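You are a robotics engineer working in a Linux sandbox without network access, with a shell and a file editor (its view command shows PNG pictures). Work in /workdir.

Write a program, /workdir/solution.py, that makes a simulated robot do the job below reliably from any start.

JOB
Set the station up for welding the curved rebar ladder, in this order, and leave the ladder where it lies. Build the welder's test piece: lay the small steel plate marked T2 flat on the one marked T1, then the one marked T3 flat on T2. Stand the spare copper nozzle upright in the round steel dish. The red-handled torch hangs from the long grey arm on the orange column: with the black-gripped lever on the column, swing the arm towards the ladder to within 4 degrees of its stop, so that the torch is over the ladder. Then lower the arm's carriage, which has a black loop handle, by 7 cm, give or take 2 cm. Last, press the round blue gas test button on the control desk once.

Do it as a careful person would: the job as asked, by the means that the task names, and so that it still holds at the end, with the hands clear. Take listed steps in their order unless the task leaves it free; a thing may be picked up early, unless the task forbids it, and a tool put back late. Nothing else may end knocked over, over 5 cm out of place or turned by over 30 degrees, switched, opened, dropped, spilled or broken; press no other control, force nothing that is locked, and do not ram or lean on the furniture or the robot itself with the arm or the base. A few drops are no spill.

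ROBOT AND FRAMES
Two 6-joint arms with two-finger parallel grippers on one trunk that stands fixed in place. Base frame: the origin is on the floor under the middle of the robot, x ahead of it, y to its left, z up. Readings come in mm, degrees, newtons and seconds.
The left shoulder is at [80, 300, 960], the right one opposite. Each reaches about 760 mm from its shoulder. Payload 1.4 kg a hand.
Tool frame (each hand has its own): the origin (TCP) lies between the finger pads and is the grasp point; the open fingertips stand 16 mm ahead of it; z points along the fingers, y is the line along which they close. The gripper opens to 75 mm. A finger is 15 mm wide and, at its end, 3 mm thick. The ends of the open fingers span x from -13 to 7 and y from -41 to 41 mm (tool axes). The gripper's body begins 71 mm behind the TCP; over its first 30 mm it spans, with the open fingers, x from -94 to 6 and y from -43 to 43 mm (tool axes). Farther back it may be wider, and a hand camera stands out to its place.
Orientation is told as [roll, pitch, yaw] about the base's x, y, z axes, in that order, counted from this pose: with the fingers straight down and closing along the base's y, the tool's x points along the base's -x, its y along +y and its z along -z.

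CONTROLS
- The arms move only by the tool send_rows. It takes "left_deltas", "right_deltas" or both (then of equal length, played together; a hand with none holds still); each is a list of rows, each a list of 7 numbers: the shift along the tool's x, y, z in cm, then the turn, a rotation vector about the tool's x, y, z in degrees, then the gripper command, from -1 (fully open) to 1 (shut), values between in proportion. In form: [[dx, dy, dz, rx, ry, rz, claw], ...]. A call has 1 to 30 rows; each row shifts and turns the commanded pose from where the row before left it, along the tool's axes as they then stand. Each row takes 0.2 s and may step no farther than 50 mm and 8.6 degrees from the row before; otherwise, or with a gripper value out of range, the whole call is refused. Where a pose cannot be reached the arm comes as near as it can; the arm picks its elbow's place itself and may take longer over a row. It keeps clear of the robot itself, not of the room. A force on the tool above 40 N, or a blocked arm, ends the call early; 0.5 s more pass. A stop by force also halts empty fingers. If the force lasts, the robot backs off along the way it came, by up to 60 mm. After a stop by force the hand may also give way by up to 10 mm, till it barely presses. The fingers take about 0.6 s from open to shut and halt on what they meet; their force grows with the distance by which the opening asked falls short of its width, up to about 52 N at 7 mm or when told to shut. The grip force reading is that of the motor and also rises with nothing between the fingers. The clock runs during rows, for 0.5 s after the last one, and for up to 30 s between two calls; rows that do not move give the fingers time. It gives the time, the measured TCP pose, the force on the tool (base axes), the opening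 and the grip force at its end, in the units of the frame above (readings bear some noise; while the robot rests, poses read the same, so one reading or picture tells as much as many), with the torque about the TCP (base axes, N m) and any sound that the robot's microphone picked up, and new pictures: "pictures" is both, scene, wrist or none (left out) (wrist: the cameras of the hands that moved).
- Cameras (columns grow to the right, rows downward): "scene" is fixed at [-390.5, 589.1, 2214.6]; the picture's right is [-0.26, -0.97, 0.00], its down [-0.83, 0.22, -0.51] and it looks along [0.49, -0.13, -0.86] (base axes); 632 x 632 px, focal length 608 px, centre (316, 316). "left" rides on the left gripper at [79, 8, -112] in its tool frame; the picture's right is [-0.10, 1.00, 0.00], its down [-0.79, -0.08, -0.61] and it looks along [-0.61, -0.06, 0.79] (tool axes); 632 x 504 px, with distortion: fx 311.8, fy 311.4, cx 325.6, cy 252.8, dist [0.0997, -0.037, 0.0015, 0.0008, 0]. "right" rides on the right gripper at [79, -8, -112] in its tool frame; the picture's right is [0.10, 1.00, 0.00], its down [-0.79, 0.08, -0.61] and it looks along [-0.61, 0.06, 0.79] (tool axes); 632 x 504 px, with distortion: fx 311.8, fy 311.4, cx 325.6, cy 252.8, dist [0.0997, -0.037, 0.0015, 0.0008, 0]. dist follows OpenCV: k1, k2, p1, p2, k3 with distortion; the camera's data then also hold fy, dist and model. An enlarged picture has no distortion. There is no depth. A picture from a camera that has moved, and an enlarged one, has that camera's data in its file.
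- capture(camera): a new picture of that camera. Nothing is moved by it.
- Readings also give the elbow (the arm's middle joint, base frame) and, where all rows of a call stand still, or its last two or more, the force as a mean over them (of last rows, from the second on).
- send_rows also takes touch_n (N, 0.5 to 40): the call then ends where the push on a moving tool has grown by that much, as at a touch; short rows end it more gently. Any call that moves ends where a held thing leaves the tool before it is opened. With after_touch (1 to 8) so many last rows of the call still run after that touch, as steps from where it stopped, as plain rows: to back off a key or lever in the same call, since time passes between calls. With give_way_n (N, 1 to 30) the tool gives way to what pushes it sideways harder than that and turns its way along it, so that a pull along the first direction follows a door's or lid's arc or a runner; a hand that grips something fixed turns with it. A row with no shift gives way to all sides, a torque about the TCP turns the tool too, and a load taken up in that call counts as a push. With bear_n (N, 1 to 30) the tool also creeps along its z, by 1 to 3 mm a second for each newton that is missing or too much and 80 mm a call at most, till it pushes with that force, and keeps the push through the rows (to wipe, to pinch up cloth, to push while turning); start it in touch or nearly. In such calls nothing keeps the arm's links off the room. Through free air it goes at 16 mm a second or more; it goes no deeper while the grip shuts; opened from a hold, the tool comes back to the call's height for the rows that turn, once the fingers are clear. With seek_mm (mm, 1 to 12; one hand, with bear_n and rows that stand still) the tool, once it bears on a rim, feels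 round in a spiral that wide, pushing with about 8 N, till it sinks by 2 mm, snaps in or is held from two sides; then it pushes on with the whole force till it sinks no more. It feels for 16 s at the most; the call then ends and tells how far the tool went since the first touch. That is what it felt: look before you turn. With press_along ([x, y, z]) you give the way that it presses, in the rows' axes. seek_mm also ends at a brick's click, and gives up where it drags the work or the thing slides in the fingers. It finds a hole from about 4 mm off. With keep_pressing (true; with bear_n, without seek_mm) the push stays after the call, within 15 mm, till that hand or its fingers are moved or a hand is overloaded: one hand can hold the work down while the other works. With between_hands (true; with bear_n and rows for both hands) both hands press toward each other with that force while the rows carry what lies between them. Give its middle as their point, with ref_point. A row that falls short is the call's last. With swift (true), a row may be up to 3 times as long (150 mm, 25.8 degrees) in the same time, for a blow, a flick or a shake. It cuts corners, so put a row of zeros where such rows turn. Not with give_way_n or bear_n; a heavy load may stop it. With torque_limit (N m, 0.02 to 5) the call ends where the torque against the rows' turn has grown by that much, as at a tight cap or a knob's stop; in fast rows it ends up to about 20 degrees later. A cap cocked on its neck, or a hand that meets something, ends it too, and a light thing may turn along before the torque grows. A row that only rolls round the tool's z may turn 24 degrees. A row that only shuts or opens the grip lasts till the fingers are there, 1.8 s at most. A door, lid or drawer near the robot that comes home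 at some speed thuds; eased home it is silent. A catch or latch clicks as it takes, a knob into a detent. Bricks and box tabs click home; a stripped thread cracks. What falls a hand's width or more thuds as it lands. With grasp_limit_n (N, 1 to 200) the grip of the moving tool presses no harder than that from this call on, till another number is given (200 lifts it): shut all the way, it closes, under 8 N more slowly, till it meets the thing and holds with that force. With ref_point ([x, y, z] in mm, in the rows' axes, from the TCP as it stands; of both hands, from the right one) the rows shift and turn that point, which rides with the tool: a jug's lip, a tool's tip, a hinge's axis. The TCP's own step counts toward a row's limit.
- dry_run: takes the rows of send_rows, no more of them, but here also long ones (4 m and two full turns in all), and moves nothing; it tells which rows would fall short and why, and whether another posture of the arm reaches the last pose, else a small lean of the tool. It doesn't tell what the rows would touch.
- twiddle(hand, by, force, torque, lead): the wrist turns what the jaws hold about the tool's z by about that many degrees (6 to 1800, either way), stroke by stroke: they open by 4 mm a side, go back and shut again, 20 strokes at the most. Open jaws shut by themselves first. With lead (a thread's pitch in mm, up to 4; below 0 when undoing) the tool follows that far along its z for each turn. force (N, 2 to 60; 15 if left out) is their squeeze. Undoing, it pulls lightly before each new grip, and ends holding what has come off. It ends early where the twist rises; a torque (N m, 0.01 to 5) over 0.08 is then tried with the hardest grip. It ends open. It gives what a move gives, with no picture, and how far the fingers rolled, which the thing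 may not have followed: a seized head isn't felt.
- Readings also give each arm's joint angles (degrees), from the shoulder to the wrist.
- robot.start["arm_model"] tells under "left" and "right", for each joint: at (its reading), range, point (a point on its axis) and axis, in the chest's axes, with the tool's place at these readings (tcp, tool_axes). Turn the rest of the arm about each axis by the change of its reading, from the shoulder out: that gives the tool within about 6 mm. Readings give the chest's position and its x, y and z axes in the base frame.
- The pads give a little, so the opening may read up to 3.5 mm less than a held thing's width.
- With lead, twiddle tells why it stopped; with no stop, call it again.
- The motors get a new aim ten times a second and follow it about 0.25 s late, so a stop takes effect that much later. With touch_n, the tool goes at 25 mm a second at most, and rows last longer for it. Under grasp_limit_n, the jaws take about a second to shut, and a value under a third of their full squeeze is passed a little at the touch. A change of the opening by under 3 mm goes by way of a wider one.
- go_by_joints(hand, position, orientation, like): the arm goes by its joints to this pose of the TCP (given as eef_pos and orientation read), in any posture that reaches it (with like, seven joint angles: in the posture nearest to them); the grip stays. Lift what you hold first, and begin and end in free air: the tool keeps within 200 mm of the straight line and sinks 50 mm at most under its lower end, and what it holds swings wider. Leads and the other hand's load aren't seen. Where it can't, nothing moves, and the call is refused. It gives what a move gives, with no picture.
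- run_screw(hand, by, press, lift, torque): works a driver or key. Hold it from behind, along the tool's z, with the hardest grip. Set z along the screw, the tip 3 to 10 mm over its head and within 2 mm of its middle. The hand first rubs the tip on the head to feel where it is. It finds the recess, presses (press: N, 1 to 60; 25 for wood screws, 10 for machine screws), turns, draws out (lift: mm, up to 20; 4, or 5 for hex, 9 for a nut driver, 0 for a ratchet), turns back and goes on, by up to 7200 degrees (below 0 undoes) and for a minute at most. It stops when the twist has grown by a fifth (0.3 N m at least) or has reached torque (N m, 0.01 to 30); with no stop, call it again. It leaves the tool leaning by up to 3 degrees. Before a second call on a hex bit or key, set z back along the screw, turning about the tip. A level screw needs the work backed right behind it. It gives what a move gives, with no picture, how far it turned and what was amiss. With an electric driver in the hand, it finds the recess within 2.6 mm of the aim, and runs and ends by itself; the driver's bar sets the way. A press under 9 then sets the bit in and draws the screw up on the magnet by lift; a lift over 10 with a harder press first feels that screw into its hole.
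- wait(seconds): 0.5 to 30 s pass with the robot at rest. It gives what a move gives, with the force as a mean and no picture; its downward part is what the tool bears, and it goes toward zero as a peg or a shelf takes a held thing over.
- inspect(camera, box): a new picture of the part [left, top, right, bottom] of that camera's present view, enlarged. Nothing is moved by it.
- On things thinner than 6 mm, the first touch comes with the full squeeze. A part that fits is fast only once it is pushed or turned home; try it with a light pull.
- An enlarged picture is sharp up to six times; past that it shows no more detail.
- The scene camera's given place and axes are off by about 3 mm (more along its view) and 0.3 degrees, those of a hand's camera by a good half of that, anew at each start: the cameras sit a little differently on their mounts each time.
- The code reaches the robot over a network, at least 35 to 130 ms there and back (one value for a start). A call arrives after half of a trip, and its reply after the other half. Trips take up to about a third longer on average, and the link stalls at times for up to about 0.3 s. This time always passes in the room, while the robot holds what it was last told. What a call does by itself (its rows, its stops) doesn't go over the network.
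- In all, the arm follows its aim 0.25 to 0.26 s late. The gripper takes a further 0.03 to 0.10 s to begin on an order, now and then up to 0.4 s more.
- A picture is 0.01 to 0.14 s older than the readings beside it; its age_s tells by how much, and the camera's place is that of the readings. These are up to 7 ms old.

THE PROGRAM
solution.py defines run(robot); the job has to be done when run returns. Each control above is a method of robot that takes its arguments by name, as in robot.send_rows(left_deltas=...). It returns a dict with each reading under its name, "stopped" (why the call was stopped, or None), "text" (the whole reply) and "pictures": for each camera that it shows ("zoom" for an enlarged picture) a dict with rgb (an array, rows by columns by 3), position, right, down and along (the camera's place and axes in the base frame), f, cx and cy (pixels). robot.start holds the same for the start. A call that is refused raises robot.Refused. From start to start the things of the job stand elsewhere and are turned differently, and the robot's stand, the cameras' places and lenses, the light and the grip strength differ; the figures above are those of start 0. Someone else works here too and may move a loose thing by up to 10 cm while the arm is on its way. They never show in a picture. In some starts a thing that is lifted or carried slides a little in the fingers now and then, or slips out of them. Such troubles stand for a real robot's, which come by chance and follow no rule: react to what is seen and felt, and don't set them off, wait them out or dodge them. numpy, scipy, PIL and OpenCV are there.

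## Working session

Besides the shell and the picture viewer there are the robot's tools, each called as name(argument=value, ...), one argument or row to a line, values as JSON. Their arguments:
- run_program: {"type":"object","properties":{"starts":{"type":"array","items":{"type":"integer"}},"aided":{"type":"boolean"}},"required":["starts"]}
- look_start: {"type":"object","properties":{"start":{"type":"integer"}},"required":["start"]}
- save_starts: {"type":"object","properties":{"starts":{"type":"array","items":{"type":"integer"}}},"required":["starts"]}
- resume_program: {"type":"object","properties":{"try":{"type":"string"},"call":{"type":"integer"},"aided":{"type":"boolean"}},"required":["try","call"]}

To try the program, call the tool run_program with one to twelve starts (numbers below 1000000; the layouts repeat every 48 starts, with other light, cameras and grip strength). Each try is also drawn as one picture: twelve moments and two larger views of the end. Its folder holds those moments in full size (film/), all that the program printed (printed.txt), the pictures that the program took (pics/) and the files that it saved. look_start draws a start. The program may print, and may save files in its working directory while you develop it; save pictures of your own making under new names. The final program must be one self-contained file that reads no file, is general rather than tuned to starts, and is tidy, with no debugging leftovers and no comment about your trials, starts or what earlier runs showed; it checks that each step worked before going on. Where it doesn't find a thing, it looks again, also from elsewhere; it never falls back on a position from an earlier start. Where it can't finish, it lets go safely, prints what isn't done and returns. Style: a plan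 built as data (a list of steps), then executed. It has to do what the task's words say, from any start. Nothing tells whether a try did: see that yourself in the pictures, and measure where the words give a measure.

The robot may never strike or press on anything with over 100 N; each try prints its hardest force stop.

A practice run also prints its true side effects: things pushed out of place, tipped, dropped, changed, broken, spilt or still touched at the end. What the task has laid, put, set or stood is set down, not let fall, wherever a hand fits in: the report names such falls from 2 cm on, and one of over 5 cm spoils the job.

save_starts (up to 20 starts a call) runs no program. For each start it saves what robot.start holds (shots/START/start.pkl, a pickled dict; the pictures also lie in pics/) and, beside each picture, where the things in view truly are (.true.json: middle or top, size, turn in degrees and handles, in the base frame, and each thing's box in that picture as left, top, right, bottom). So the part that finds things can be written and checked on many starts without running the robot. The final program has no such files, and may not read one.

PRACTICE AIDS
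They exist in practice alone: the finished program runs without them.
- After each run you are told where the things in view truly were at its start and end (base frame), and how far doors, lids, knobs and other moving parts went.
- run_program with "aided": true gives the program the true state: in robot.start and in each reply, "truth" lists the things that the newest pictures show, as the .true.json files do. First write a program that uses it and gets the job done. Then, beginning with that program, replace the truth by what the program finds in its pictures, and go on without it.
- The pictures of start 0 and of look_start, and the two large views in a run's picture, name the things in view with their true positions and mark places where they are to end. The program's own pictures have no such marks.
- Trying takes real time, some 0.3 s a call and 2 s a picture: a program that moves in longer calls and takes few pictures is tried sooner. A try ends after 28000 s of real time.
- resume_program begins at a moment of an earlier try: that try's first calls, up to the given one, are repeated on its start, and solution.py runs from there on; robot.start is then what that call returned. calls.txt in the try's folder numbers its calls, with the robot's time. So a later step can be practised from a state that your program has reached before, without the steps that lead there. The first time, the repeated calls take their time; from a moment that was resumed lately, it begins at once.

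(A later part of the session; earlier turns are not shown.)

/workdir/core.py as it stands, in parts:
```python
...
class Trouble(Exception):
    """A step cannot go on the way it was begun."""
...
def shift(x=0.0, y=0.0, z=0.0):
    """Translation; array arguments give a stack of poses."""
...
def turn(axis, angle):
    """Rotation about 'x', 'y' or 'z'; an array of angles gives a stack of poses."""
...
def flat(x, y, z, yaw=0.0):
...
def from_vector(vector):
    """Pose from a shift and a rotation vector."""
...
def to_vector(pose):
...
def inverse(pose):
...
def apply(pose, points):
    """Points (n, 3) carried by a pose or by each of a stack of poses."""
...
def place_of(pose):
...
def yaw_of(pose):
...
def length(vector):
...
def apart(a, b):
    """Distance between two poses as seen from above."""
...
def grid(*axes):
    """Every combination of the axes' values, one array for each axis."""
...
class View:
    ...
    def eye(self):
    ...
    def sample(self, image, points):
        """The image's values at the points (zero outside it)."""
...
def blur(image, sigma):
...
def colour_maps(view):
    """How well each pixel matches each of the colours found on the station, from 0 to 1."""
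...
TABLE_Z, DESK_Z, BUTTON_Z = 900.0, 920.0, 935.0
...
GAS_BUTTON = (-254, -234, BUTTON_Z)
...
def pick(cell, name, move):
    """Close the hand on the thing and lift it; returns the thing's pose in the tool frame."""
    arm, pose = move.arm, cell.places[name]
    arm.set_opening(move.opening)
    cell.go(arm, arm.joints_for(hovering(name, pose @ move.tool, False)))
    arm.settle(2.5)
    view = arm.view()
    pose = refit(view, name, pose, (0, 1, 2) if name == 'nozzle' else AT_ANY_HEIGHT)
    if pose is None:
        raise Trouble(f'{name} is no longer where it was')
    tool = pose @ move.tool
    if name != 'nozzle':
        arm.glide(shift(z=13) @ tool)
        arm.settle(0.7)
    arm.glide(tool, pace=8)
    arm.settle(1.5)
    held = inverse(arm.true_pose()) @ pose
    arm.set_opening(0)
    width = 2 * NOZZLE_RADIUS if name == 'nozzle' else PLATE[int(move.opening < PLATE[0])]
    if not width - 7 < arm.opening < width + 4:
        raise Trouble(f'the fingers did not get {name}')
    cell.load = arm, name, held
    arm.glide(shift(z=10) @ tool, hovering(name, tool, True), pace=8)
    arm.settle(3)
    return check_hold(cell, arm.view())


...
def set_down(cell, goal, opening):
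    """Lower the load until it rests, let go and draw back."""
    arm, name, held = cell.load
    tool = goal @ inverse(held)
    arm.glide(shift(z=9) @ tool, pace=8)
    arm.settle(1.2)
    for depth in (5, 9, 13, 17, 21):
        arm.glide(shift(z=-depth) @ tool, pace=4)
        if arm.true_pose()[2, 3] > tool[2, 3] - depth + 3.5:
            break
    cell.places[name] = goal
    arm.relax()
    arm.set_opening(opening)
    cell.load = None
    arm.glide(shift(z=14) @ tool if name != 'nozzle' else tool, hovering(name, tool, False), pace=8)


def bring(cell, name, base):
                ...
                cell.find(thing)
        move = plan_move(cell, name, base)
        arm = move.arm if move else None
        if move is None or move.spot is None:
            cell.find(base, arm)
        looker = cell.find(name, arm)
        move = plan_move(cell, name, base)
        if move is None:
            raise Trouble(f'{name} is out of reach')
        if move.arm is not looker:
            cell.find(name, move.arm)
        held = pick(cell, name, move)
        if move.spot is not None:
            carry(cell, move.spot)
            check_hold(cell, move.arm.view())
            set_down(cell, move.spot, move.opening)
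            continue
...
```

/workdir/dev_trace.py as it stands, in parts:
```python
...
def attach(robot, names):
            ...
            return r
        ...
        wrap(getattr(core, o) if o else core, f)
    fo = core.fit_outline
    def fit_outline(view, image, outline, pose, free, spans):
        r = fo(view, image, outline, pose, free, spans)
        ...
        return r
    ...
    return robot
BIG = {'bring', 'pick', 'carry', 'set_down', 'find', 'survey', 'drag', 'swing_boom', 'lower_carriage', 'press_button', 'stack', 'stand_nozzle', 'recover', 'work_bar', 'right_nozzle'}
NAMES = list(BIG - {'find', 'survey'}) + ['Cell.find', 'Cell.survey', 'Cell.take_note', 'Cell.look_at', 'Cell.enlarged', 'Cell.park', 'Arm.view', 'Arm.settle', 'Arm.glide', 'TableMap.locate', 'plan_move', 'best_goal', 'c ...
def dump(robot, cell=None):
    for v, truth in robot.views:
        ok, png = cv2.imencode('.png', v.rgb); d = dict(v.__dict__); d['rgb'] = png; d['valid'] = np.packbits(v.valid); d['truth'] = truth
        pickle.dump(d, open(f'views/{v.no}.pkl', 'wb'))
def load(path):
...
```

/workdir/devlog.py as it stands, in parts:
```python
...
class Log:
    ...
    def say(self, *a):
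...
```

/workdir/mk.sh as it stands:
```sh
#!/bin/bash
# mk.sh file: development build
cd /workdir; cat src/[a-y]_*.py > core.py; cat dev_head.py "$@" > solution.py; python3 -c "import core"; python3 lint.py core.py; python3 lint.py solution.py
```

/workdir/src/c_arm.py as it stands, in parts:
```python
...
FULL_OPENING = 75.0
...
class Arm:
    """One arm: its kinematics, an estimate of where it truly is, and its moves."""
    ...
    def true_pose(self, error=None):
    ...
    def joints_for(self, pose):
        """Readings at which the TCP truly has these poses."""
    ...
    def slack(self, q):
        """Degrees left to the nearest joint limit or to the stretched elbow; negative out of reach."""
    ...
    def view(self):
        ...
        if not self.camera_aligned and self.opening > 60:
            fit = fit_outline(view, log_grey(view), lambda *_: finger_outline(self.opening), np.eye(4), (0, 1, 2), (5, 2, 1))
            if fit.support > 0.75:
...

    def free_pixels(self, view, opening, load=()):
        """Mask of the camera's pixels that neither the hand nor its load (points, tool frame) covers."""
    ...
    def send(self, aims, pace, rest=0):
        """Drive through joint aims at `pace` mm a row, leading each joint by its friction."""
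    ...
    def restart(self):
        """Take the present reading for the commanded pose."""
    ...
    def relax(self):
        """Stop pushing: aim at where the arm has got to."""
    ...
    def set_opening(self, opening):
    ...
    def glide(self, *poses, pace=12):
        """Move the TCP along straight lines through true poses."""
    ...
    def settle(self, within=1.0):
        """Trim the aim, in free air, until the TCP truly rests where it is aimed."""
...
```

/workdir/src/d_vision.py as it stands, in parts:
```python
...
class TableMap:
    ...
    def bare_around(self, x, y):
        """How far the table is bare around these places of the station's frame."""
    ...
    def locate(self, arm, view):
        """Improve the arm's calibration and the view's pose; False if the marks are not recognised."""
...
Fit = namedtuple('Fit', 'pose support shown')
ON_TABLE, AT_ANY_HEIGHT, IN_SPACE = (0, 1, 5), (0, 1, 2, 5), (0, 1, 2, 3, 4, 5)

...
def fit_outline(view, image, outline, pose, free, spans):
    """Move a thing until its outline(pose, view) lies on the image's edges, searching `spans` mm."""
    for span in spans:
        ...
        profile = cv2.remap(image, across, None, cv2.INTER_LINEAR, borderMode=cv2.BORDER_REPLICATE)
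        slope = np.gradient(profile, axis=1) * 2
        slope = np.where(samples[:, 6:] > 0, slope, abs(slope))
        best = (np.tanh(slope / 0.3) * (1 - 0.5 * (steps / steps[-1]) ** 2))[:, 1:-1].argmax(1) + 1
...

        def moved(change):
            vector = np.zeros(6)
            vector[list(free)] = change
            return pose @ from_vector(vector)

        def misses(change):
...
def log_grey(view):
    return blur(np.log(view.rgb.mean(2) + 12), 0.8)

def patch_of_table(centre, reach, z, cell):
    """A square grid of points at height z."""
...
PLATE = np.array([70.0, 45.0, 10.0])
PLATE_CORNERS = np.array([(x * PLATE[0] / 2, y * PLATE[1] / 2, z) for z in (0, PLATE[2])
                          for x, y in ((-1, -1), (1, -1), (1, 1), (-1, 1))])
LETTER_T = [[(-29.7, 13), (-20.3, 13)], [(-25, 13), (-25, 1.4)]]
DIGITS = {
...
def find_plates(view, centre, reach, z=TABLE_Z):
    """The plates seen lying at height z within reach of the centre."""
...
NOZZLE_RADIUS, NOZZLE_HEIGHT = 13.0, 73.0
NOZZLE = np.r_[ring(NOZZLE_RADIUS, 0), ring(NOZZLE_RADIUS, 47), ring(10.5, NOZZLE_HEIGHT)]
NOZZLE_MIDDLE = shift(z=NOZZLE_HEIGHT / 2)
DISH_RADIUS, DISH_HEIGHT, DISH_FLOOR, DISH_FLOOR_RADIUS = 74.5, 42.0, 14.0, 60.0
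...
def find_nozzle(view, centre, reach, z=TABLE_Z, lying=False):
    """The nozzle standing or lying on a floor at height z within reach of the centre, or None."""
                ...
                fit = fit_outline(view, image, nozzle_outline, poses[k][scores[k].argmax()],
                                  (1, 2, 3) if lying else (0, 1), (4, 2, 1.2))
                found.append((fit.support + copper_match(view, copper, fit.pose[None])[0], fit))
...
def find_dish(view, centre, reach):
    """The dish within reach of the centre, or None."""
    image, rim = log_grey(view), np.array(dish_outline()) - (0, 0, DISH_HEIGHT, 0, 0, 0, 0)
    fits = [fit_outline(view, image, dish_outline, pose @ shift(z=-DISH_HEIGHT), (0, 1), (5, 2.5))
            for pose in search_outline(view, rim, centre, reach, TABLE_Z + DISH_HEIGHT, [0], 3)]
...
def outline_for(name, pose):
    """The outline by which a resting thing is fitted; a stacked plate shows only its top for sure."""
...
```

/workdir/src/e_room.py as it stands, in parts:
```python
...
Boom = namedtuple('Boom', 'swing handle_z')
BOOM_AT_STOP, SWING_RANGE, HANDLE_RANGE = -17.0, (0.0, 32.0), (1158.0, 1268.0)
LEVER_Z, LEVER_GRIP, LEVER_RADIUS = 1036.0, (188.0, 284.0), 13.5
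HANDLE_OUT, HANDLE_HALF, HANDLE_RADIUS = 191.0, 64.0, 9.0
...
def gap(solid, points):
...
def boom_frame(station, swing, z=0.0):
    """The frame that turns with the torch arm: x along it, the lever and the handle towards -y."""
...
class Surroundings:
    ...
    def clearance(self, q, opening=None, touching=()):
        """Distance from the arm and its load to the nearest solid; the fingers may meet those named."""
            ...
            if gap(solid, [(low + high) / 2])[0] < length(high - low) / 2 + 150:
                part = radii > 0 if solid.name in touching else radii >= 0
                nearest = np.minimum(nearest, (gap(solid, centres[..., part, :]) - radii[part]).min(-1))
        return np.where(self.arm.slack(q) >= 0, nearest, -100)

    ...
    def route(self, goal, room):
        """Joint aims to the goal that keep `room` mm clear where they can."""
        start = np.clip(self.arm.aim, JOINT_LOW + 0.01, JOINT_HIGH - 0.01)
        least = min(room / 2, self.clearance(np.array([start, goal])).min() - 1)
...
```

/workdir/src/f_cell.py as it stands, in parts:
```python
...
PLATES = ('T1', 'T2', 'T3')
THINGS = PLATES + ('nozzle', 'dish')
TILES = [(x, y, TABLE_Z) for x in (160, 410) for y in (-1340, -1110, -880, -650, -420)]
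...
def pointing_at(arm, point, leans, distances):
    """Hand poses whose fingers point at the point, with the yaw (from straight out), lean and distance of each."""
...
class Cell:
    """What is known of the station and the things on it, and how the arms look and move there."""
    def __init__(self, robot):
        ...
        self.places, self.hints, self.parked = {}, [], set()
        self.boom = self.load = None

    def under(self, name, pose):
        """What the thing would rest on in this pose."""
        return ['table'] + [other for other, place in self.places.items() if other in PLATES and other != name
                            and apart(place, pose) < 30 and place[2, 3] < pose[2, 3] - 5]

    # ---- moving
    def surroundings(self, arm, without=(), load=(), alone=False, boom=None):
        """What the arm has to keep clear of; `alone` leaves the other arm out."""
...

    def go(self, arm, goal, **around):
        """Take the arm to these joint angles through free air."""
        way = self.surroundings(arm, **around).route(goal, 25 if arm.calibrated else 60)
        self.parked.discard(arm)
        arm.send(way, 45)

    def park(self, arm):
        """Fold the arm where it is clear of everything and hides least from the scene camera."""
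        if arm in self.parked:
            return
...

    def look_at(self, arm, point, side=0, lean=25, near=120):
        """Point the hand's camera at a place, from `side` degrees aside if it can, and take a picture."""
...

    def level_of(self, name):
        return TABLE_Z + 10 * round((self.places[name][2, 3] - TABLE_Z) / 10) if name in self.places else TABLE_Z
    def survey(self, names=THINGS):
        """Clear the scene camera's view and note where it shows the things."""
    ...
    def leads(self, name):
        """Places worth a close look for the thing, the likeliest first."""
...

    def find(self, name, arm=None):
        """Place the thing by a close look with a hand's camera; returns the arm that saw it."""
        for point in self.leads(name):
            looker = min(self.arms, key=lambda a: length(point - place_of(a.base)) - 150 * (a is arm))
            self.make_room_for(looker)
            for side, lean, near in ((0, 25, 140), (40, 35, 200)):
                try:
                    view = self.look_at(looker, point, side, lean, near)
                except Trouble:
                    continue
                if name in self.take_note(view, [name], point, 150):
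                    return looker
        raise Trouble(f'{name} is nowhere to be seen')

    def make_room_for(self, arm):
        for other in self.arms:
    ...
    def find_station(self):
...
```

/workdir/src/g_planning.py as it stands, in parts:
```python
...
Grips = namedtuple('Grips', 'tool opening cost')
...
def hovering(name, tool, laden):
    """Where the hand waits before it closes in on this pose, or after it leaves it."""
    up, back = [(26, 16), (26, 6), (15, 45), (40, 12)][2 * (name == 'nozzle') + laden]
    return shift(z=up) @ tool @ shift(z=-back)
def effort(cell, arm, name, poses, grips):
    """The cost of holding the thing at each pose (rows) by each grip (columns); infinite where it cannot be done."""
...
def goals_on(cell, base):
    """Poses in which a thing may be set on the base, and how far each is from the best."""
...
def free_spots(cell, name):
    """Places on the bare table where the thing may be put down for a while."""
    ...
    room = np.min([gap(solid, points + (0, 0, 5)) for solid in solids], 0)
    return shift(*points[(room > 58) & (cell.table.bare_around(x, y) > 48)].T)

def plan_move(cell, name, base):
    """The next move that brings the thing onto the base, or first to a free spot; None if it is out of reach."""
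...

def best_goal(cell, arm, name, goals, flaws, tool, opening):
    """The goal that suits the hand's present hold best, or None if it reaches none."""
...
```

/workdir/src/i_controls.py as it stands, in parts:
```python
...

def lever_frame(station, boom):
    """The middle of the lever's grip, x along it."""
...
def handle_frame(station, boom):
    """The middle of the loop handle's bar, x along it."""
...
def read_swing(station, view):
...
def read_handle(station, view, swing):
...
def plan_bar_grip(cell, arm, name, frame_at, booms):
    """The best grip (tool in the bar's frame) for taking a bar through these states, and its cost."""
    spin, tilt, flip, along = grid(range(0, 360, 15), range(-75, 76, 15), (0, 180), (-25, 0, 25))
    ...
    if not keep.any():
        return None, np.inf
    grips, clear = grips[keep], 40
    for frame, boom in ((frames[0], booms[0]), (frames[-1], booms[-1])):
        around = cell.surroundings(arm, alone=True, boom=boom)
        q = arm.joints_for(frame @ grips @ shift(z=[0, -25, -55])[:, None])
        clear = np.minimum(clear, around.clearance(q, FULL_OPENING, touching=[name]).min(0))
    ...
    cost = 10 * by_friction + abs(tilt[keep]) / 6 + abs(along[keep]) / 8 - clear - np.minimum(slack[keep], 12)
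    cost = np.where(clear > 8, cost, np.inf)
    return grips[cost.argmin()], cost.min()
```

View /workdir/v/m.png

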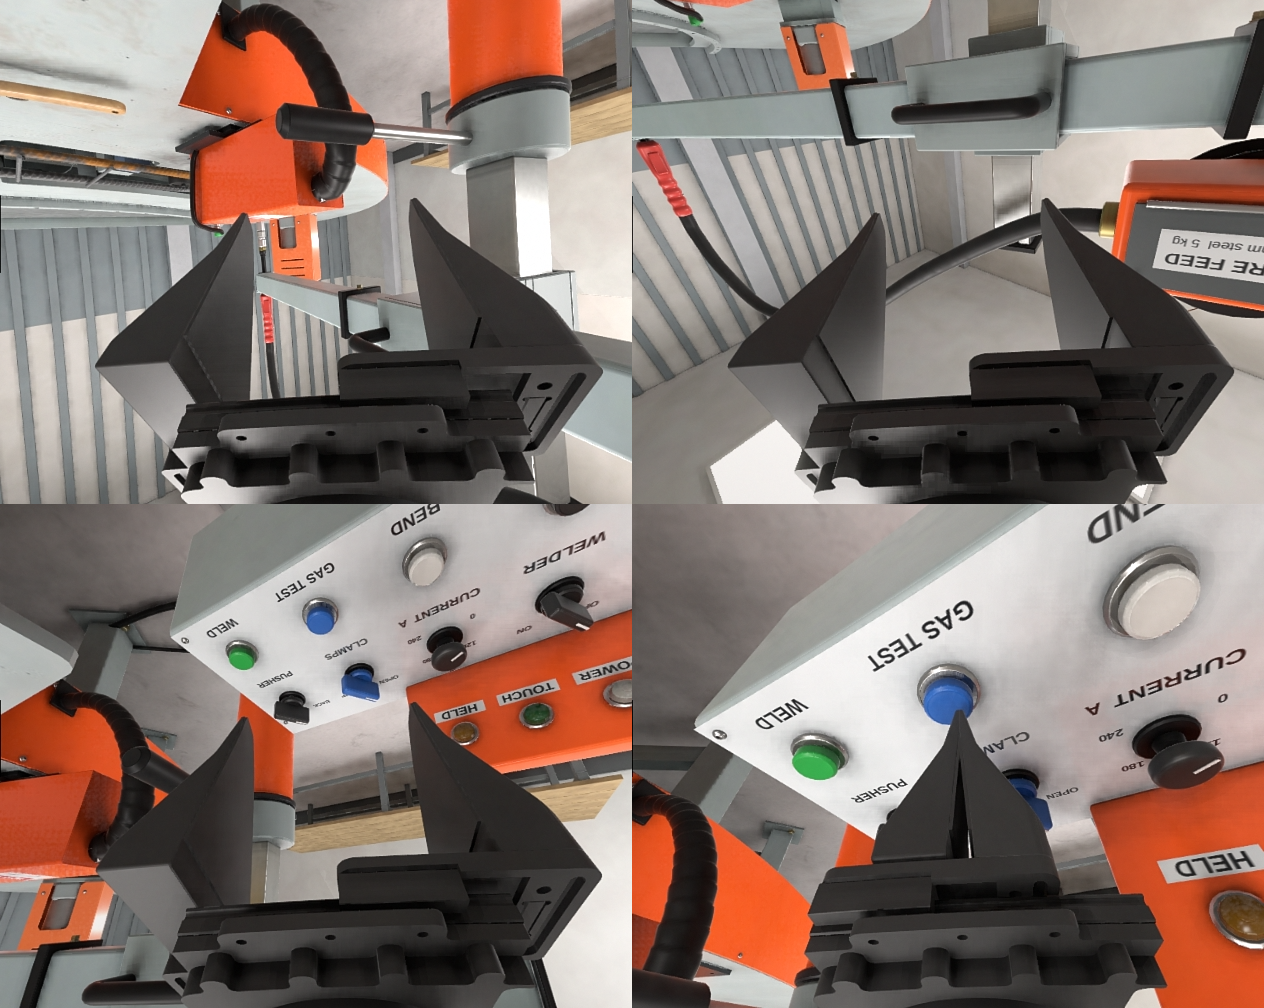

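```bash
cd /workdir && python3 - <<'E'
def edit(p, *pairs):
    s=open(p).read()
    for a,b in pairs:
        assert s.count(a)==1,(p,a,s.count(a))
        s=s.replace(a,b)
    open(p,'w').write(s)
edit('src/d_vision.py',
("ON_TABLE, AT_ANY_HEIGHT, IN_SPACE = (0, 1, 5), (0, 1, 2, 5), (0, 1, 2, 3, 4, 5)",
 "MOTIONS = np.eye(6)\nSLIDING, TURNING, ON_TABLE = MOTIONS[:2], MOTIONS[3:], MOTIONS[[0, 1, 5]]"),
('''    """Move a thing until its outline(pose, view) lies on the image's edges, searching `spans` mm."""''',
 '''    """Move a thing by its `free` motions until its outline(pose, view) lies on the edges, searching `spans` mm."""'''),
("        slope = np.gradient(profile, axis=1) * 2\n",
 "        slope = np.gradient(np.exp(profile), axis=1) * 2 / np.exp(ndimage.uniform_filter1d(profile, 21, axis=1))\n"),
('''            vector = np.zeros(6)
            vector[list(free)] = change
            return pose @ from_vector(vector)
''','''            return pose @ from_vector(change @ free)
'''),
("    return blur(np.log(view.rgb.mean(2) + 12), 0.8)","    return np.log(blur(view.rgb.mean(2) + 12, 0.8))"),
("(1, 2, 3) if lying else (0, 1), (4, 2, 1.2))","MOTIONS[1:4] if lying else SLIDING, (4, 2, 1.2))"),
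("pose @ shift(z=-DISH_HEIGHT), (0, 1), (5, 2.5))","pose @ shift(z=-DISH_HEIGHT), SLIDING, (5, 2.5))"),
)
edit('src/c_arm.py',
("np.eye(4), (0, 1, 2), (5, 2, 1))","np.eye(4), MOTIONS[:3], (5, 2, 1))"),
)
edit('src/d_vision.py',("SLIDING, TURNING, ON_TABLE = MOTIONS[:2], MOTIONS[3:], MOTIONS[[0, 1, 5]]","SLIDING, ON_TABLE = MOTIONS[:2], MOTIONS[[0, 1, 5]]"))
edit('src/e_room.py',
('''                part = radii > 0 if solid.name in touching else radii >= 0
                nearest = np.minimum(nearest, (gap(solid, centres[..., part, :]) - radii[part]).min(-1))
''','''                gaps = gap(solid, centres) - radii
                if solid.name in touching:
                    gaps = np.where(radii > 0, gaps, 14 + 8 * gaps)
                nearest = np.minimum(nearest, gaps.min(-1))
'''),
('''        start = np.clip(self.arm.aim,''','''        if self.arm.slack(goal) < 0:
            raise Trouble(f'the {self.arm.side} hand cannot reach its goal')
        start = np.clip(self.arm.aim,'''),
)
s=open('src/f_cell.py').read()
a=s.index("    def look_at("); b=s.index("    def level_of(")
s=s[:a]+'''    def view(self, arm):
        """A picture from the hand's camera, located by the table's marks where it shows enough of them."""
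        view = arm.view()
        free, view.valid = view.valid, arm.free_pixels(view, arm.opening, self.load_points(arm))
        self.table.locate(arm, view)
        view.valid = free
        return view

    def views_of(self, arm, point, lean=25, near=140):
        """Pictures of a place from the hand's camera, each from another side."""
        poses, yaws, leans, distances = pointing_at(arm, point, range(5, 120, 10), range(90, 420, 30))
        self.make_room_for(arm)
        for side, more_lean, farther in ((0, 0, 0), (40, 10, 50), (-40, -10, 90)):
            q = arm.joints_for(poses)
            cost = abs(distances - near - farther) + 3 * abs(leans - lean - more_lean) + 1.5 * abs(yaws - side)
            usable = (self.surroundings(arm).clearance(q) > (35 if arm.calibrated else 70)) & (arm.slack(q) > 4)
            if usable.any():
                self.go(arm, q[np.where(usable, cost, np.inf).argmin()])
                yield self.view(arm)

    def take_note(self, view, names, centre, reach):
        """Note where the view shows things near the centre; returns the names of those it shows."""
        found = {}
        if set(names) & set(PLATES):
            tops = {self.level_of(name) + PLATE[2] for name in PLATES
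                    if name in self.places and length(place_of(self.places[name]) - centre) < 1.5 * reach}
            for z in sorted({TABLE_Z} | (tops if self.unseen else {self.level_of(name) for name in PLATES})):
                for fit, mark in find_plates(view, centre, reach, z):
                    if not mark:
                        self.hints.append(place_of(fit.pose))
                    elif z == TABLE_Z + PLATE[2] * (len(self.under(mark, fit.pose)) - 1):
                        found[mark] = fit
        if 'dish' in names:
            found['dish'] = find_dish(view, centre, reach)
        if 'nozzle' in names:
            found['nozzle'] = self.spot_nozzle(view, centre, reach)
        found = {name: fit.pose for name, fit in found.items() if fit and name in names}
        self.places.update(found)
        self.unseen -= set(found)
        return set(found)

    def spot_nozzle(self, view, centre, reach):
        """The nozzle standing or lying in the dish or on the table, or None."""
        dish, fits = self.places.get('dish'), []
        floors = [TABLE_Z] + [TABLE_Z + DISH_FLOOR] * (dish is not None and 'nozzle' in self.handled)
        for z, lying in itertools.product(floors, {False, 'nozzle' in self.handled}):
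            fit = find_nozzle(view, centre, reach, z, lying)
            if fit and (z > TABLE_Z) == (dish is not None and apart(fit.pose @ NOZZLE_MIDDLE, dish) < DISH_RADIUS):
                fits.append(fit)
        return max(fits, key=lambda fit: fit.support, default=None)

'''+s[b:]
a=s.index("    def find(self"); b=s.index("    def make_room_for")
s=s[:a]+'''    def find(self, name, arm=None):
        """Place the thing by a close look with a hand's camera; returns the arm that saw it."""
        for point in self.leads(name):
            looker = self.arm_near(point, arm)
            for view in itertools.islice(self.views_of(looker, point), 2):
                if name in self.take_note(view, [name], point, 150):
                    return looker
        raise Trouble(f'{name} is nowhere to be seen')

    def arm_near(self, point, favourite=None):
        return min(self.arms, key=lambda arm: length(point - place_of(arm.base)) - 250 * (arm is favourite))

'''+s[b:]
open('src/f_cell.py','w').write(s)
edit('src/f_cell.py',
("        self.boom = self.load = None\n","        self.unseen, self.handled = set(), set()\n        self.load = self.boom = self.handle_start = None\n        self.pressed = False\n"),
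("apart(place, pose) < 30 and place[2, 3] < pose[2, 3] - 5]\n",'''apart(place, pose) < 25 and place[2, 3] < pose[2, 3] - 5]

    def rests_on(self, name, base):
        """Whether the thing was last seen, or last put, upright and well within the base."""
        if name not in self.places or base not in self.places:
            return False
        on_base = inverse(self.places[base]) @ self.places[name]
        floor, leeway = (DISH_FLOOR, DISH_FLOOR_RADIUS - NOZZLE_RADIUS) if base == 'dish' else (PLATE[2], 12)
        return abs(on_base[2, 3] - floor) < 4 and length(on_base[:2, 3]) < leeway and on_base[2, 2] > 0.99

    def load_points(self, arm):
        """Points that outline what the hand holds, in the tool frame."""
        if not self.load or self.load.arm is not arm:
            return np.zeros((0, 3))
        return apply(self.load.held, NOZZLE[::2] if self.load.name == 'nozzle' else PLATE_BODY)
'''),
("THINGS = PLATES","Load = namedtuple('Load', 'arm name held opening')\nTHINGS = PLATES"),
("    def go(self, arm, goal, **around):","    def go(self, arm, goal):"),
("        way = self.surroundings(arm, **around).route(goal, 25 if arm.calibrated else 60)\n",
 "        load = self.load_points(arm)\n        around = self.surroundings(arm, [self.load.name] if len(load) else (), load)\n        way = around.route(goal, 25 if arm.calibrated else 60)\n"),
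("        arm.send(way, 45)\n","        arm.send(way, 45)\n        if abs(arm.joints - arm.aim).max() > 6:\n            arm.restart()\n            raise Trouble(f'the {arm.side} arm fell short of its aim')\n"),
)
edit('src/d_vision.py',("LETTER_T = ","PLATE_BODY = np.r_[np.column_stack(grid(np.linspace(-35, 35, 5), (-22.5, 0, 22.5), [0])), PLATE_CORNERS[4:]]\nLETTER_T = "))
s=open('src/g_planning.py').read()
s=s[:s.index("def best_goal")]+'''def best_goal(cell, goals, flaws):
    """The goal that suits the present hold on the load best."""
    arm, name, held, opening = cell.load
    costs = flaws + effort(cell, arm, name, goals, Grips(inverse(held)[None], np.array([opening]), 0))[:, 0]
    if np.isinf(costs).all():
        raise Trouble(f'{name} cannot be set down as it is held')
    return goals[costs.argmin()]
'''
open('src/g_planning.py','w').write(s)
edit('src/g_planning.py',("(15, 45), (40, 12)]","(30, 45), (40, 12)]"),
("    return shift(*points[(room > 58) & (cell.table.bare_around(x, y) > 48)].T)",
 "    for lost in cell.unseen & set(cell.places) - {name}:\n        room = np.minimum(room, length(points - place_of(cell.places[lost])) - 170)\n    return shift(*points[(room > 58) & (cell.table.bare_around(x, y) > 48)].T)"))
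E
cat > src/h_handling.py <<'E'


# ---------------------------------------------------------------- picking and placing

def refit(view, name, pose):
    """A resting thing's pose fitted anew to a close view, or None if it does not lie about there."""
    free = ON_TABLE if name in PLATES else SLIDING if pose[2, 2] > 0.7 else MOTIONS[1:4]
    fit = fit_outline(view, log_grey(view), outline_for(name, pose), pose, free, (7, 4, 2, 1.2))
    return fit.pose if fit.support > 0.55 and fit.shown > 0.25 and apart(fit.pose, pose) < 14 else None


def pick(cell, name, move):
    """Close the hand on the thing and lift it."""
    arm = move.arm
    arm.set_opening(move.opening)
    cell.go(arm, arm.joints_for(hovering(name, cell.places[name] @ move.tool, False)))
    arm.settle(3)
    pose = refit(cell.view(arm), name, cell.places[name])
    cell.unseen.add(name)
    if pose is None:
        raise Trouble(f'{name} is no longer where it was')
    tool = pose @ move.tool
    if name in PLATES:
        arm.glide(shift(z=13) @ tool)
        arm.settle(0.8 if move.opening > PLATE[0] else 1.5)
    arm.glide(tool, pace=8)
    arm.settle(1.5)
    miss = to_vector(inverse(arm.true_pose()) @ tool) * (1, 0, 1, 0, 1, 0)
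    cell.handled.add(name)
    arm.set_opening(0)
    width = 2 * NOZZLE_RADIUS if name == 'nozzle' else PLATE[int(move.opening < PLATE[0])]
    if not width - 7 < arm.opening < width + 4:
        raise Trouble(f'the fingers did not get {name}')
    cell.load = Load(arm, name, from_vector(miss) @ inverse(move.tool), move.opening)
    arm.glide(shift(z=10) @ tool, hovering(name, tool, True), pace=8)
    arm.settle(4)
    check_hold(cell, arm.view())


def check_hold(cell, view):
    """See how the load sits in the fingers; between the pads it can only slide and pivot."""
    arm, name, held, _ = cell.load
    if arm.opening < 10:
        raise Trouble(f'{name} has slipped out of the fingers')
    free = MOTIONS[[0, 2, 4]] @ np.kron(np.eye(2), held[:3, :3])
    outline = nozzle_outline if name == 'nozzle' else plate_outline
    fit = fit_outline(view, log_grey(view), outline, arm.true_pose() @ held, free, (7, 4, 2, 1.2))
    if fit.support > 0.55:
        cell.load = cell.load._replace(held=inverse(arm.true_pose()) @ fit.pose)


def carry(cell, goal):
    """Bring the load to hover over its goal; returns the view from there."""
    arm, name, held, _ = cell.load
    cell.go(arm, arm.joints_for(hovering(name, goal @ inverse(held), True)))
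    arm.settle(3)
    view = cell.view(arm)
    check_hold(cell, view)
    view.valid = arm.free_pixels(view, arm.opening, cell.load_points(arm))
    return view


def set_down(cell, goal):
    """Lower the load until it rests, let go and draw back."""
    arm, name, held, opening = cell.load
    tool = goal @ inverse(held)
    arm.glide(shift(z=10) @ tool, pace=8)
    arm.settle(1.5)
    for depth in range(4, 30, 4):
        arm.glide(shift(z=-depth) @ tool, pace=4)
        if arm.true_pose()[2, 3] > tool[2, 3] - depth + 4:
            break
    arm.relax()
    cell.places[name], cell.load = goal, None
    arm.set_opening(opening)
    arm.glide(shift(z=14 * (name in PLATES)) @ tool, hovering(name, tool, False), pace=8)


def deliver(cell, base):
    """Set the load down on the base, wherever that is seen to be."""
    for _ in range(4):
        goal = best_goal(cell, *goals_on(cell, base))
        view = carry(cell, goal)
        seen = refit(view, base, cell.places[base])
        if seen is not None:
            cell.places[base] = seen
            goal = best_goal(cell, *goals_on(cell, base))
            off = to_vector(inverse(goal) @ cell.load.arm.true_pose() @ cell.load.held)
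            if length(off[:2]) < 25 and length(off[3:]) < 25:
                return set_down(cell, goal)
        elif not cell.take_note(view, [base], place_of(cell.places[base]), 130):
            break
    cell.unseen.add(base)
    raise Trouble(f'{base} is no longer where it was')


def put_aside(cell):
    """Set the load down on the nearest free spot."""
    arm, name, held, _ = cell.load
    pose, spots = arm.true_pose() @ held, free_spots(cell, name)
    spots = spots[np.argsort(apart(spots, pose))[:60:2]]
    turns = np.arange(-180, 180, 15)
    goals = (spots[:, None] @ turn('z', yaw_of(pose) + turns)).reshape(-1, 4, 4)
    goal = best_goal(cell, goals, apart(goals, pose) / 10 + np.tile(abs(turns), len(spots)) / 10)
    carry(cell, goal)
    set_down(cell, goal)


def put_on(cell, name, base):
    """Make one move that brings the thing onto the base, or nearer to it, and look at the outcome."""
    arm = None
    if not cell.rests_on(name, base):
        for thing in (base, name):
            if thing not in cell.places or thing in cell.unseen:
                cell.find(thing)
        below = cell.under(base, cell.places[base])
        move = plan_move(cell, name, base)
        if move and move.spot is None:
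            cell.find(base, move.arm)
        cell.find(name, move and move.arm)
        move = plan_move(cell, name, base)
        if move is None:
            raise Trouble(f'{name} is out of reach')
        if cell.under(base, cell.places[base]) != below:
            raise Trouble(f'{base} has come off')
        arm = move.arm
        if not arm.calibrated:
            cell.find(name, arm)
        cell.make_room_for(arm)
        pick(cell, name, move)
        if move.spot is None:
            deliver(cell, base)
        else:
            carry(cell, move.spot)
            set_down(cell, move.spot)
            return
    cell.find(name, arm)


def is_on(cell, name, base):
    return name not in cell.unseen and cell.rests_on(name, base)
E
cat >> src/i_controls.py <<'E'


def first_reading(read, views, what):
    for view in views:
        value = read(view)
        if value is not None:
            return value
    raise Trouble(f'{what} is nowhere to be seen')


def arm_for_controls(cell):
    """The arm on the column's side, with open fingers and freshly located on the table's near end."""
    arm = cell.arm_near(place_of(cell.station))
    arm.set_opening(FULL_OPENING)
    for point in apply(cell.station, [(150, -600, TABLE_Z), (120, -400, TABLE_Z)]):
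        next(cell.views_of(arm, point, near=200), None)
    return arm


def see_boom(cell, arm):
    """The torch arm's swing and height as the hand's camera sees them."""
    station = cell.station
    lever = place_of(lever_frame(station, cell.boom or Boom(np.mean(SWING_RANGE), 0)))
    swing = first_reading(lambda view: read_swing(station, view), cell.views_of(arm, lever, 15, 180), 'the lever')
    handle = place_of(handle_frame(station, Boom(swing, np.mean(HANDLE_RANGE))))
    height = first_reading(lambda view: read_handle(station, view, swing), cell.views_of(arm, handle, 85, 180), 'the handle')
    return Boom(swing, height)


def grip_bar(cell, arm, name, frame_at, booms, radius):
    """Close the hand on a bar that is to go through these states; returns the tool in the bar's frame."""
    grip = plan_bar_grip(cell, arm, name, frame_at, booms)
    tool = frame_at(cell.station, booms[0]) @ grip
    cell.go(arm, arm.joints_for(tool @ shift(z=-BAR_APPROACH)))
    arm.settle(4)
    arm.glide(tool)
    arm.settle(3)
    arm.set_opening(0)
    if abs(arm.opening - 2 * radius) > 7:
        raise Trouble(f'the fingers did not get the {name}')
    arm.relax()
    return grip


def leave_bar(arm):
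    arm.relax()
    arm.set_opening(FULL_OPENING)
    arm.glide(arm.true_pose() @ shift(z=-BAR_APPROACH))


def swing_boom(cell):
    """Lead the lever until it rests lightly against its stop."""
    arm, station = arm_for_controls(cell), cell.station
    start = cell.boom = see_boom(cell, arm)
    booms = [start._replace(swing=swing) for swing in np.linspace(start.swing, -8, 5)]
    grip = grip_bar(cell, arm, 'lever', lever_frame, booms, LEVER_RADIUS)
    cell.boom, aim, felt = None, start.swing, [start.swing] * 2
    while felt[-1] > SWING_LEEWAY or felt[-3 % len(felt)] - felt[-1] > 0.7 or felt[-1] - aim < 6:
        if felt[-1] - aim > 16:
            raise Trouble('the lever does not give way')
        aim -= 3 if felt[-1] > 6 else 1.5
        arm.glide(lever_frame(station, start._replace(swing=aim)) @ grip, pace=6)
        x, y, _ = place_of(inverse(boom_frame(station, 0)) @ arm.true_pose() @ inverse(grip))
        felt.append(np.degrees(np.arctan2(x, -y)))
    cell.boom = start._replace(swing=0.0)
    leave_bar(arm)
    seen = see_boom(cell, arm)
    cell.boom = seen._replace(swing=max((seen.swing + felt[-1]) / 2, 0))
    cell.handle_start = cell.handle_start or seen.handle_z


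def is_swung(cell):
    return cell.handle_start is not None and cell.boom is not None and cell.boom.swing < SWING_LEEWAY


def lower_carriage(cell, drop):
    """Pull the carriage by its handle until it has come down by `drop`."""
    arm, station, start = cell.arm_near(place_of(cell.station)), cell.station, cell.boom
    if cell.handle_unseen:
        start = cell.boom = start._replace(handle_z=see_boom(cell, arm).handle_z)
    way = cell.handle_start - drop - start.handle_z
    booms = [start._replace(handle_z=start.handle_z + part) for part in np.linspace(0, way + 40 * np.sign(way), 5)]
    grip = grip_bar(cell, arm, 'handle', handle_frame, booms, HANDLE_RADIUS)
    top, aim, gone, cell.handle_unseen = arm.true_pose()[2, 3], 0, 0, True
    while (way - gone) * np.sign(way) > 0:
        if abs(aim - gone) > 150:
            raise Trouble('the carriage does not give way')
        aim += np.sign(way) * (15 if abs(way - gone) > 25 else 8)
        arm.glide(handle_frame(station, start._replace(handle_z=start.handle_z + aim)) @ grip, pace=6)
        gone = arm.true_pose()[2, 3] - top
        cell.boom = start._replace(handle_z=start.handle_z + gone)
    leave_bar(arm)
    cell.boom = start._replace(handle_z=(cell.boom.handle_z + see_boom(cell, arm).handle_z) / 2)
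    cell.handle_unseen = False


def is_lowered(cell, drop):
    return is_swung(cell) and not cell.handle_unseen and abs(cell.handle_start - drop - cell.boom.handle_z) < 12


def find_button(view, near):
    """The middle of the round blue button's top, if the view shows one near this place."""
    points = patch_of_table(near, 50, BUTTON_Z - 4, 1)
    parts, count = ndimage.label(view.sample(colour_maps(view)['blue'], points) > 0.4)
    for part in range(1, count + 1):
        blob = points[parts == part]
        middle = blob.mean(0)
        if 350 < len(blob) < 1300 and length(blob - middle).max() < 25 and length(middle - near) < 30:
            return np.r_[middle[:2], BUTTON_Z]
    return None


def press_button(cell):
    """Push the button down with shut fingers until it clicks, and let it rise."""
    near = apply(cell.station, [GAS_BUTTON])[0]
    arm = cell.arm_near(near)
    top = first_reading(lambda view: find_button(view, near), cell.views_of(arm, near, 10, 90), 'the blue button')
    arm.set_opening(0)
    tools, yaws, leans, _ = pointing_at(arm, top, (0, 10, 20, 30, 40), [0])
    tools = tools @ inverse(SHUT_TIP)
    q = arm.joints_for(tools)
    clear = cell.surroundings(arm).clearance(q)
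    tool = tools[np.argmax(np.minimum(clear, 12) * 3 + np.minimum(arm.slack(q), 15) - leans / 4 - abs(yaws) / 20)]
    cell.go(arm, arm.joints_for(shift(z=40) @ tool))
    arm.glide(shift(z=15) @ tool)
    arm.settle(1.5)
    for depth in range(-6, 40, 3):
        arm.glide(shift(z=-depth) @ tool, pace=3)
        if arm.clicked:
            cell.pressed = True
            arm.glide(shift(z=-depth - 7) @ tool, pace=3)
        if cell.pressed or arm.true_pose()[2, 3] > tool[2, 3] - depth + 25:
            break
    arm.glide(shift(z=50) @ tool)


def is_pressed(cell):
    return cell.pressed
E
cat > src/j_plan.py <<'E'


# ---------------------------------------------------------------- the job

Step = namedtuple('Step', 'words act holds arguments')
PLAN = [
    Step('lay plate T2 on T1', put_on, is_on, ('T2', 'T1')),
    Step('lay plate T3 on T2', put_on, is_on, ('T3', 'T2')),
    Step('stand the nozzle in the dish', put_on, is_on, ('nozzle', 'dish')),
    Step('swing the torch arm to its stop', swing_boom, is_swung, ()),
    Step('lower the carriage', lower_carriage, is_lowered, (70,)),
    Step('press the gas test button', press_button, is_pressed, ()),
]
ATTEMPTS = 8


def draw_back(cell, arm):
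    """Open the hand and take it out the way it came in, and upwards where there is room."""
    arm.relax()
    arm.set_opening(max(arm.opening + 20, 60))
    back = arm.true_pose() @ shift(z=-BAR_APPROACH)
    ends = shift(z=[50, 25, 0]) @ back
    clear = cell.surroundings(arm).clearance(arm.joints_for(ends))
    if clear.max() > 0:
        arm.glide(back, ends[np.minimum(clear, 25).argmax()])


def recover(cell):
    """Set down what is still held and bring the hands into free air."""
    if cell.load and cell.load.arm.opening > 10:
        put_aside(cell)
    if cell.load:
        arm, name, held, _ = cell.load
        x, y, _ = place_of(arm.true_pose() @ held)
        cell.places[name], cell.load = flat(x, y, TABLE_Z), None
    for arm in cell.arms:
        if arm not in cell.parked:
            draw_back(cell, arm)


def open_steps(cell):
    return [step for step in PLAN if not step.holds(cell, *step.arguments)]


def execute(cell):
    """Work at the first step that does not hold until all hold or one has had its attempts."""
    attempts, troubled = dict.fromkeys(PLAN, 0), False
    while open_steps(cell) and attempts[open_steps(cell)[0]] < ATTEMPTS:
        step = open_steps(cell)[0]
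        attempts[step] += 1
        try:
            if troubled:
                recover(cell)
            step.act(cell, *step.arguments)
            troubled = False
        except (Trouble, cell.robot.Refused) as trouble:
            print(f'{step.words}: {trouble}')
            troubled = True
    if troubled:
        recover(cell)


def run(robot):
    cell = Cell(robot)
    try:
        cell.find_station()
        cell.survey()
        execute(cell)
        for arm in cell.arms:
            cell.park(arm)
    except (Trouble, robot.Refused) as trouble:
        print(trouble)
    for step in open_steps(cell):
        print('not done:', step.words)
E
python3 - <<'E'
def edit(p, *pairs):
    s=open(p).read()
    for a,b in pairs:
        assert s.count(a)==1,(p,a,s.count(a))
        s=s.replace(a,b)
    open(p,'w').write(s)
edit('src/i_controls.py',
("def lever_frame(","BAR_APPROACH, SWING_LEEWAY = 55.0, 3.0\nSHUT_TIP = shift(1, 0, 16)\n\n\ndef lever_frame("),
("for taking a bar through these states, and its cost.","for taking a bar through these states."),
("        return None, np.inf\n","        raise Trouble(f'the {name} is out of reach')\n"),
("shift(z=[0, -25, -55])","shift(z=[0, -25, -BAR_APPROACH])"),
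("    cost = np.where(clear > 8, cost, np.inf)\n    return grips[cost.argmin()], cost.min()\n","    if clear.max() < 8:\n        raise Trouble(f'there is no room for the hand at the {name}')\n    return grips[np.where(clear >= 8, cost, np.inf).argmin()]\n"),
)
edit('src/f_cell.py',("        self.pressed = False\n","        self.handle_unseen = self.pressed = False\n"))
edit('dev_trace.py',
("BIG = {'bring',","BIG = {'put_on', 'deliver', 'put_aside', 'see_boom', 'grip_bar',"),
("'Cell.look_at', ",""),("'Arm.view', ","'Cell.view', 'Arm.view', "),
("    fo = core.fit_outline\n",'''    core.PLAN[:] = [s._replace(act=getattr(core, s.act.__name__)) for s in core.PLAN]
    robot.joints = []; send = core.Arm.send
    def send2(arm, aims, pace, rest=0):
        try: send(arm, aims, pace, rest)
        finally: robot.joints.append((robot.n, arm.side, arm.led.copy(), arm.aim.copy(), arm.joints.copy(), arm.opening, arm.grip, len(aims), pace))
    core.Arm.send = send2
    fo = core.fit_outline
'''),
("def dump(robot, cell=None):\n","def dump(robot, cell=None):\n    pickle.dump(robot.joints, open('joints.pkl', 'wb'))\n"),
)
E
cat > e5.py <<'E'
import traceback
def run(robot):
    robot = dev_trace.attach(robot, dev_trace.NAMES)
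    try:
        core.run(robot)
    except Exception as e:
        robot.say(traceback.format_exc()); print('CRASH', repr(e), traceback.extract_tb(e.__traceback__)[-1][1:3])
    finally:
        dev_trace.dump(robot)
E
./mk.sh e5.py
```

```text
(no output)
```

run_program(
  starts=[3,4],
)

```text
start 3: the program ran to its end; ended at 750 s after 369 calls; force stops 0; side effects: none; picture: runs/016_start3/film.png
truly, at the start (base frame, mm): steel test coupon middle [495.0, 304.0, 905.0], turned -137.0 degrees; steel test coupon middle [389.0, 84.0, 905.0], turned 46.0 degrees; steel test coupon middle [486.0, -59.0, 905.0], turned 54.0 degrees; copper gas nozzle middle [587.0, -384.0, 936.0], turned -117.0 degrees; steel parts dish middle [611.0, -218.0, 921.0], turned 38.0 degrees; torch swing lever middle [273.0, 952.0, 1192.0], turned to 25.0 degrees (shut 0.0, open 32.0); torch lift carriage middle [279.0, 909.0, 1257.0], slid to 90.0 (shut -8.0, open 100.0); gas test button middle [18.0, 725.0, 930.0], slid to -0.0 (shut 0.0, open 5.0); curved rebar ladder middle [1295.0, -295.0, 913.0], turned 180.0 degrees; wire brush middle [605.0, 460.0, 920.0], turned -87.0 degrees; spanner middle [665.0, 390.0, 904.0], turned -96.0 degrees; ribbed cross bar middle [595.0, 27.0, 904.0], turned -88.0 degrees; ribbed cross bar middle [625.0, 39.0, 904.0], turned -89.0 degrees; ribbed cross bar middle [655.0, 51.0, 904.0], turned -91.0 degrees
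truly, at the end (base frame, mm): steel test coupon middle [389.0, 81.0, 915.0], turned -134.0 degrees; steel test coupon middle [389.0, 84.0, 905.0], turned 46.0 degrees; steel test coupon middle [388.0, 80.0, 925.0], turned 48.0 degrees; copper gas nozzle middle [396.0, -308.0, 937.0], turned -39.0 degrees; steel parts dish middle [611.0, -218.0, 921.0], turned 38.0 degrees; torch swing lever middle [273.0, 952.0, 1192.0], turned to 25.0 degrees (shut 0.0, open 32.0); torch lift carriage middle [279.0, 909.0, 1257.0], slid to 90.0 (shut -8.0, open 100.0); gas test button middle [18.0, 725.0, 930.0], slid to -0.0 (shut 0.0, open 5.0); curved rebar ladder middle [1295.0, -295.0, 913.0], turned 180.0 degrees; weld button middle [110.0, 725.0, 930.0], slid to -0.0 (shut 0.0, open 5.0); wire brush middle [605.0, 460.0, 920.0], turned -87.0 degrees; pusher valve knob middle [110.0, 815.0, 938.0], turned to 0.0 degrees (shut 0.0, open 76.0); spanner middle [665.0, 390.0, 904.0], turned -96.0 degrees; clamp valve knob middle [18.0, 815.0, 938.0], turned to 0.0 degrees (shut 0.0, open 76.0)
truly, parts that move: torch swing lever turns from 0 (shut) to 32 (open) degrees: 25 at the start, 25 to 25 on the way, 25 at the end; torch lift carriage slides from -8 (shut) to 100 (open) mm: 90 at the start, 90 to 90 on the way, 90 at the end; gas test button slides from 0 (shut) to 5 (open) mm: -0 at the start, -0 to -0 on the way, -0 at the end; weld button slides from 0 (shut) to 5 (open) mm: -0 at the start, -0 to -0 on the way, -0 at the end; pusher valve knob turns from 0 (shut) to 76 (open) degrees: 0 at the start, 0 to 0 on the way, 0 at the end; clamp valve knob turns from 0 (shut) to 76 (open) degrees: 0 at the start, 0 to 0 on the way, 0 at the end; near outer centring finger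 slides from 0 (shut) to 170 (open) mm: 0 at the start, 0 to 0 on the way, 0 at the end
stand the nozzle in the dish: dish is no longer where it was
stand the nozzle in the dish: dish is no longer where it was
stand the nozzle in the dish: dish is no longer where it was
stand the nozzle in the dish: dish is no longer where it was
stand the nozzle in the dish: dish is no longer where it was
stand the nozzle in the dish: dish is no longer where it was
stand the nozzle in the dish: dish is no longer where it was
stand the nozzle in the dish: dish is no longer where it was
not done: stand the nozzle in the dish
not done: swing the torch arm to its stop
not done: lower the carriage
not done: press the gas test button

start 4: the program ran to its end; ended at 357 s after 213 calls; force stops 0; side effects: none; picture: runs/016_start4/film.png
truly, at the start (base frame, mm): steel test coupon middle [603.0, -9.0, 905.0], turned -129.0 degrees; steel test coupon middle [633.0, -184.0, 905.0], turned -52.0 degrees; steel test coupon middle [547.0, -163.0, 905.0], turned -74.0 degrees; copper gas nozzle middle [711.0, -454.0, 936.0], turned -15.0 degrees; steel parts dish middle [579.0, -365.0, 921.0], turned 173.0 degrees; torch swing lever middle [423.0, 902.0, 1192.0], turned to 25.0 degrees (shut 0.0, open 32.0); torch lift carriage middle [429.0, 859.0, 1257.0], slid to 90.0 (shut -8.0, open 100.0); gas test button middle [168.0, 675.0, 930.0], slid to -0.0 (shut 0.0, open 5.0); curved rebar ladder middle [1445.0, -345.0, 913.0], turned 180.0 degrees; ribbed cross bar middle [745.0, -195.0, 904.0], turned -88.0 degrees; wire brush middle [755.0, 410.0, 920.0], turned -87.0 degrees; ribbed cross bar middle [775.0, -183.0, 904.0], turned -89.0 degrees; weld button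 middle [260.0, 675.0, 930.0], slid to -0.0 (shut 0.0, open 5.0); spanner middle [815.0, 340.0, 904.0], turned -96.0 degrees; ribbed cross bar middle [805.0, -171.0, 904.0], turned -91.0 degrees
truly, at the end (base frame, mm): steel test coupon middle [631.0, -183.0, 915.0], turned 159.0 degrees; steel test coupon middle [633.0, -184.0, 905.0], turned -52.0 degrees; steel test coupon middle [628.0, -178.0, 925.0], turned -22.0 degrees; copper gas nozzle middle [584.0, -366.0, 951.0], turned -34.0 degrees; steel parts dish middle [579.0, -365.0, 921.0], turned 173.0 degrees; torch swing lever middle [420.0, 903.0, 1192.0], turned to 0.0 degrees (shut 0.0, open 32.0); torch lift carriage middle [407.0, 861.0, 1187.0], slid to 19.9 (shut -8.0, open 100.0); gas test button middle [168.0, 675.0, 930.0], slid to -0.0 (shut 0.0, open 5.0); curved rebar ladder middle [1445.0, -345.0, 913.0], turned 180.0 degrees; weld button middle [260.0, 675.0, 930.0], slid to -0.0 (shut 0.0, open 5.0); pusher valve knob middle [260.0, 765.0, 938.0], turned to 0.0 degrees (shut 0.0, open 76.0); bend button middle [76.0, 675.0, 930.0], slid to -0.0 (shut 0.0, open 5.0); clamp valve knob middle [168.0, 765.0, 938.0], turned to 0.0 degrees (shut 0.0, open 76.0); current dial middle [76.0, 765.0, 941.0], turned to 0.0 degrees (shut 0.0, open 240.0); return button middle [-16.0, 675.0, 930.0], slid to -0.0 (shut 0.0, open 5.0); torch arm middle [486.0, 802.0, 1272.0], slid to 100.0 (shut 0.0, open 220.0)
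truly, parts that move: torch swing lever turns from 0 (shut) to 32 (open) degrees: 25 at the start, -0 to 25 on the way, 0 at the end; torch lift carriage slides from -8 (shut) to 100 (open) mm: 90 at the start, 19.9 to 90 on the way, 19.9 at the end; gas test button slides from 0 (shut) to 5 (open) mm: -0 at the start, -0 to 5 on the way, -0 at the end; weld button slides from 0 (shut) to 5 (open) mm: -0 at the start, -0 to -0 on the way, -0 at the end; pusher valve knob turns from 0 (shut) to 76 (open) degrees: 0 at the start, 0 to 0 on the way, 0 at the end; near outer centring finger slides from 0 (shut) to 170 (open) mm: 0 at the start, 0 to 0 on the way, 0 at the end; torch arm slides from 0 (shut) to 220 (open) mm: 100 at the start, 100 to 100 on the way, 100 at the end; emergency stop button slides from 0 (shut) to 7 (open) mm: 0 at the start, 0 to 0 on the way, 0 at the end
lay plate T3 on T2: T3 is no longer where it was
```

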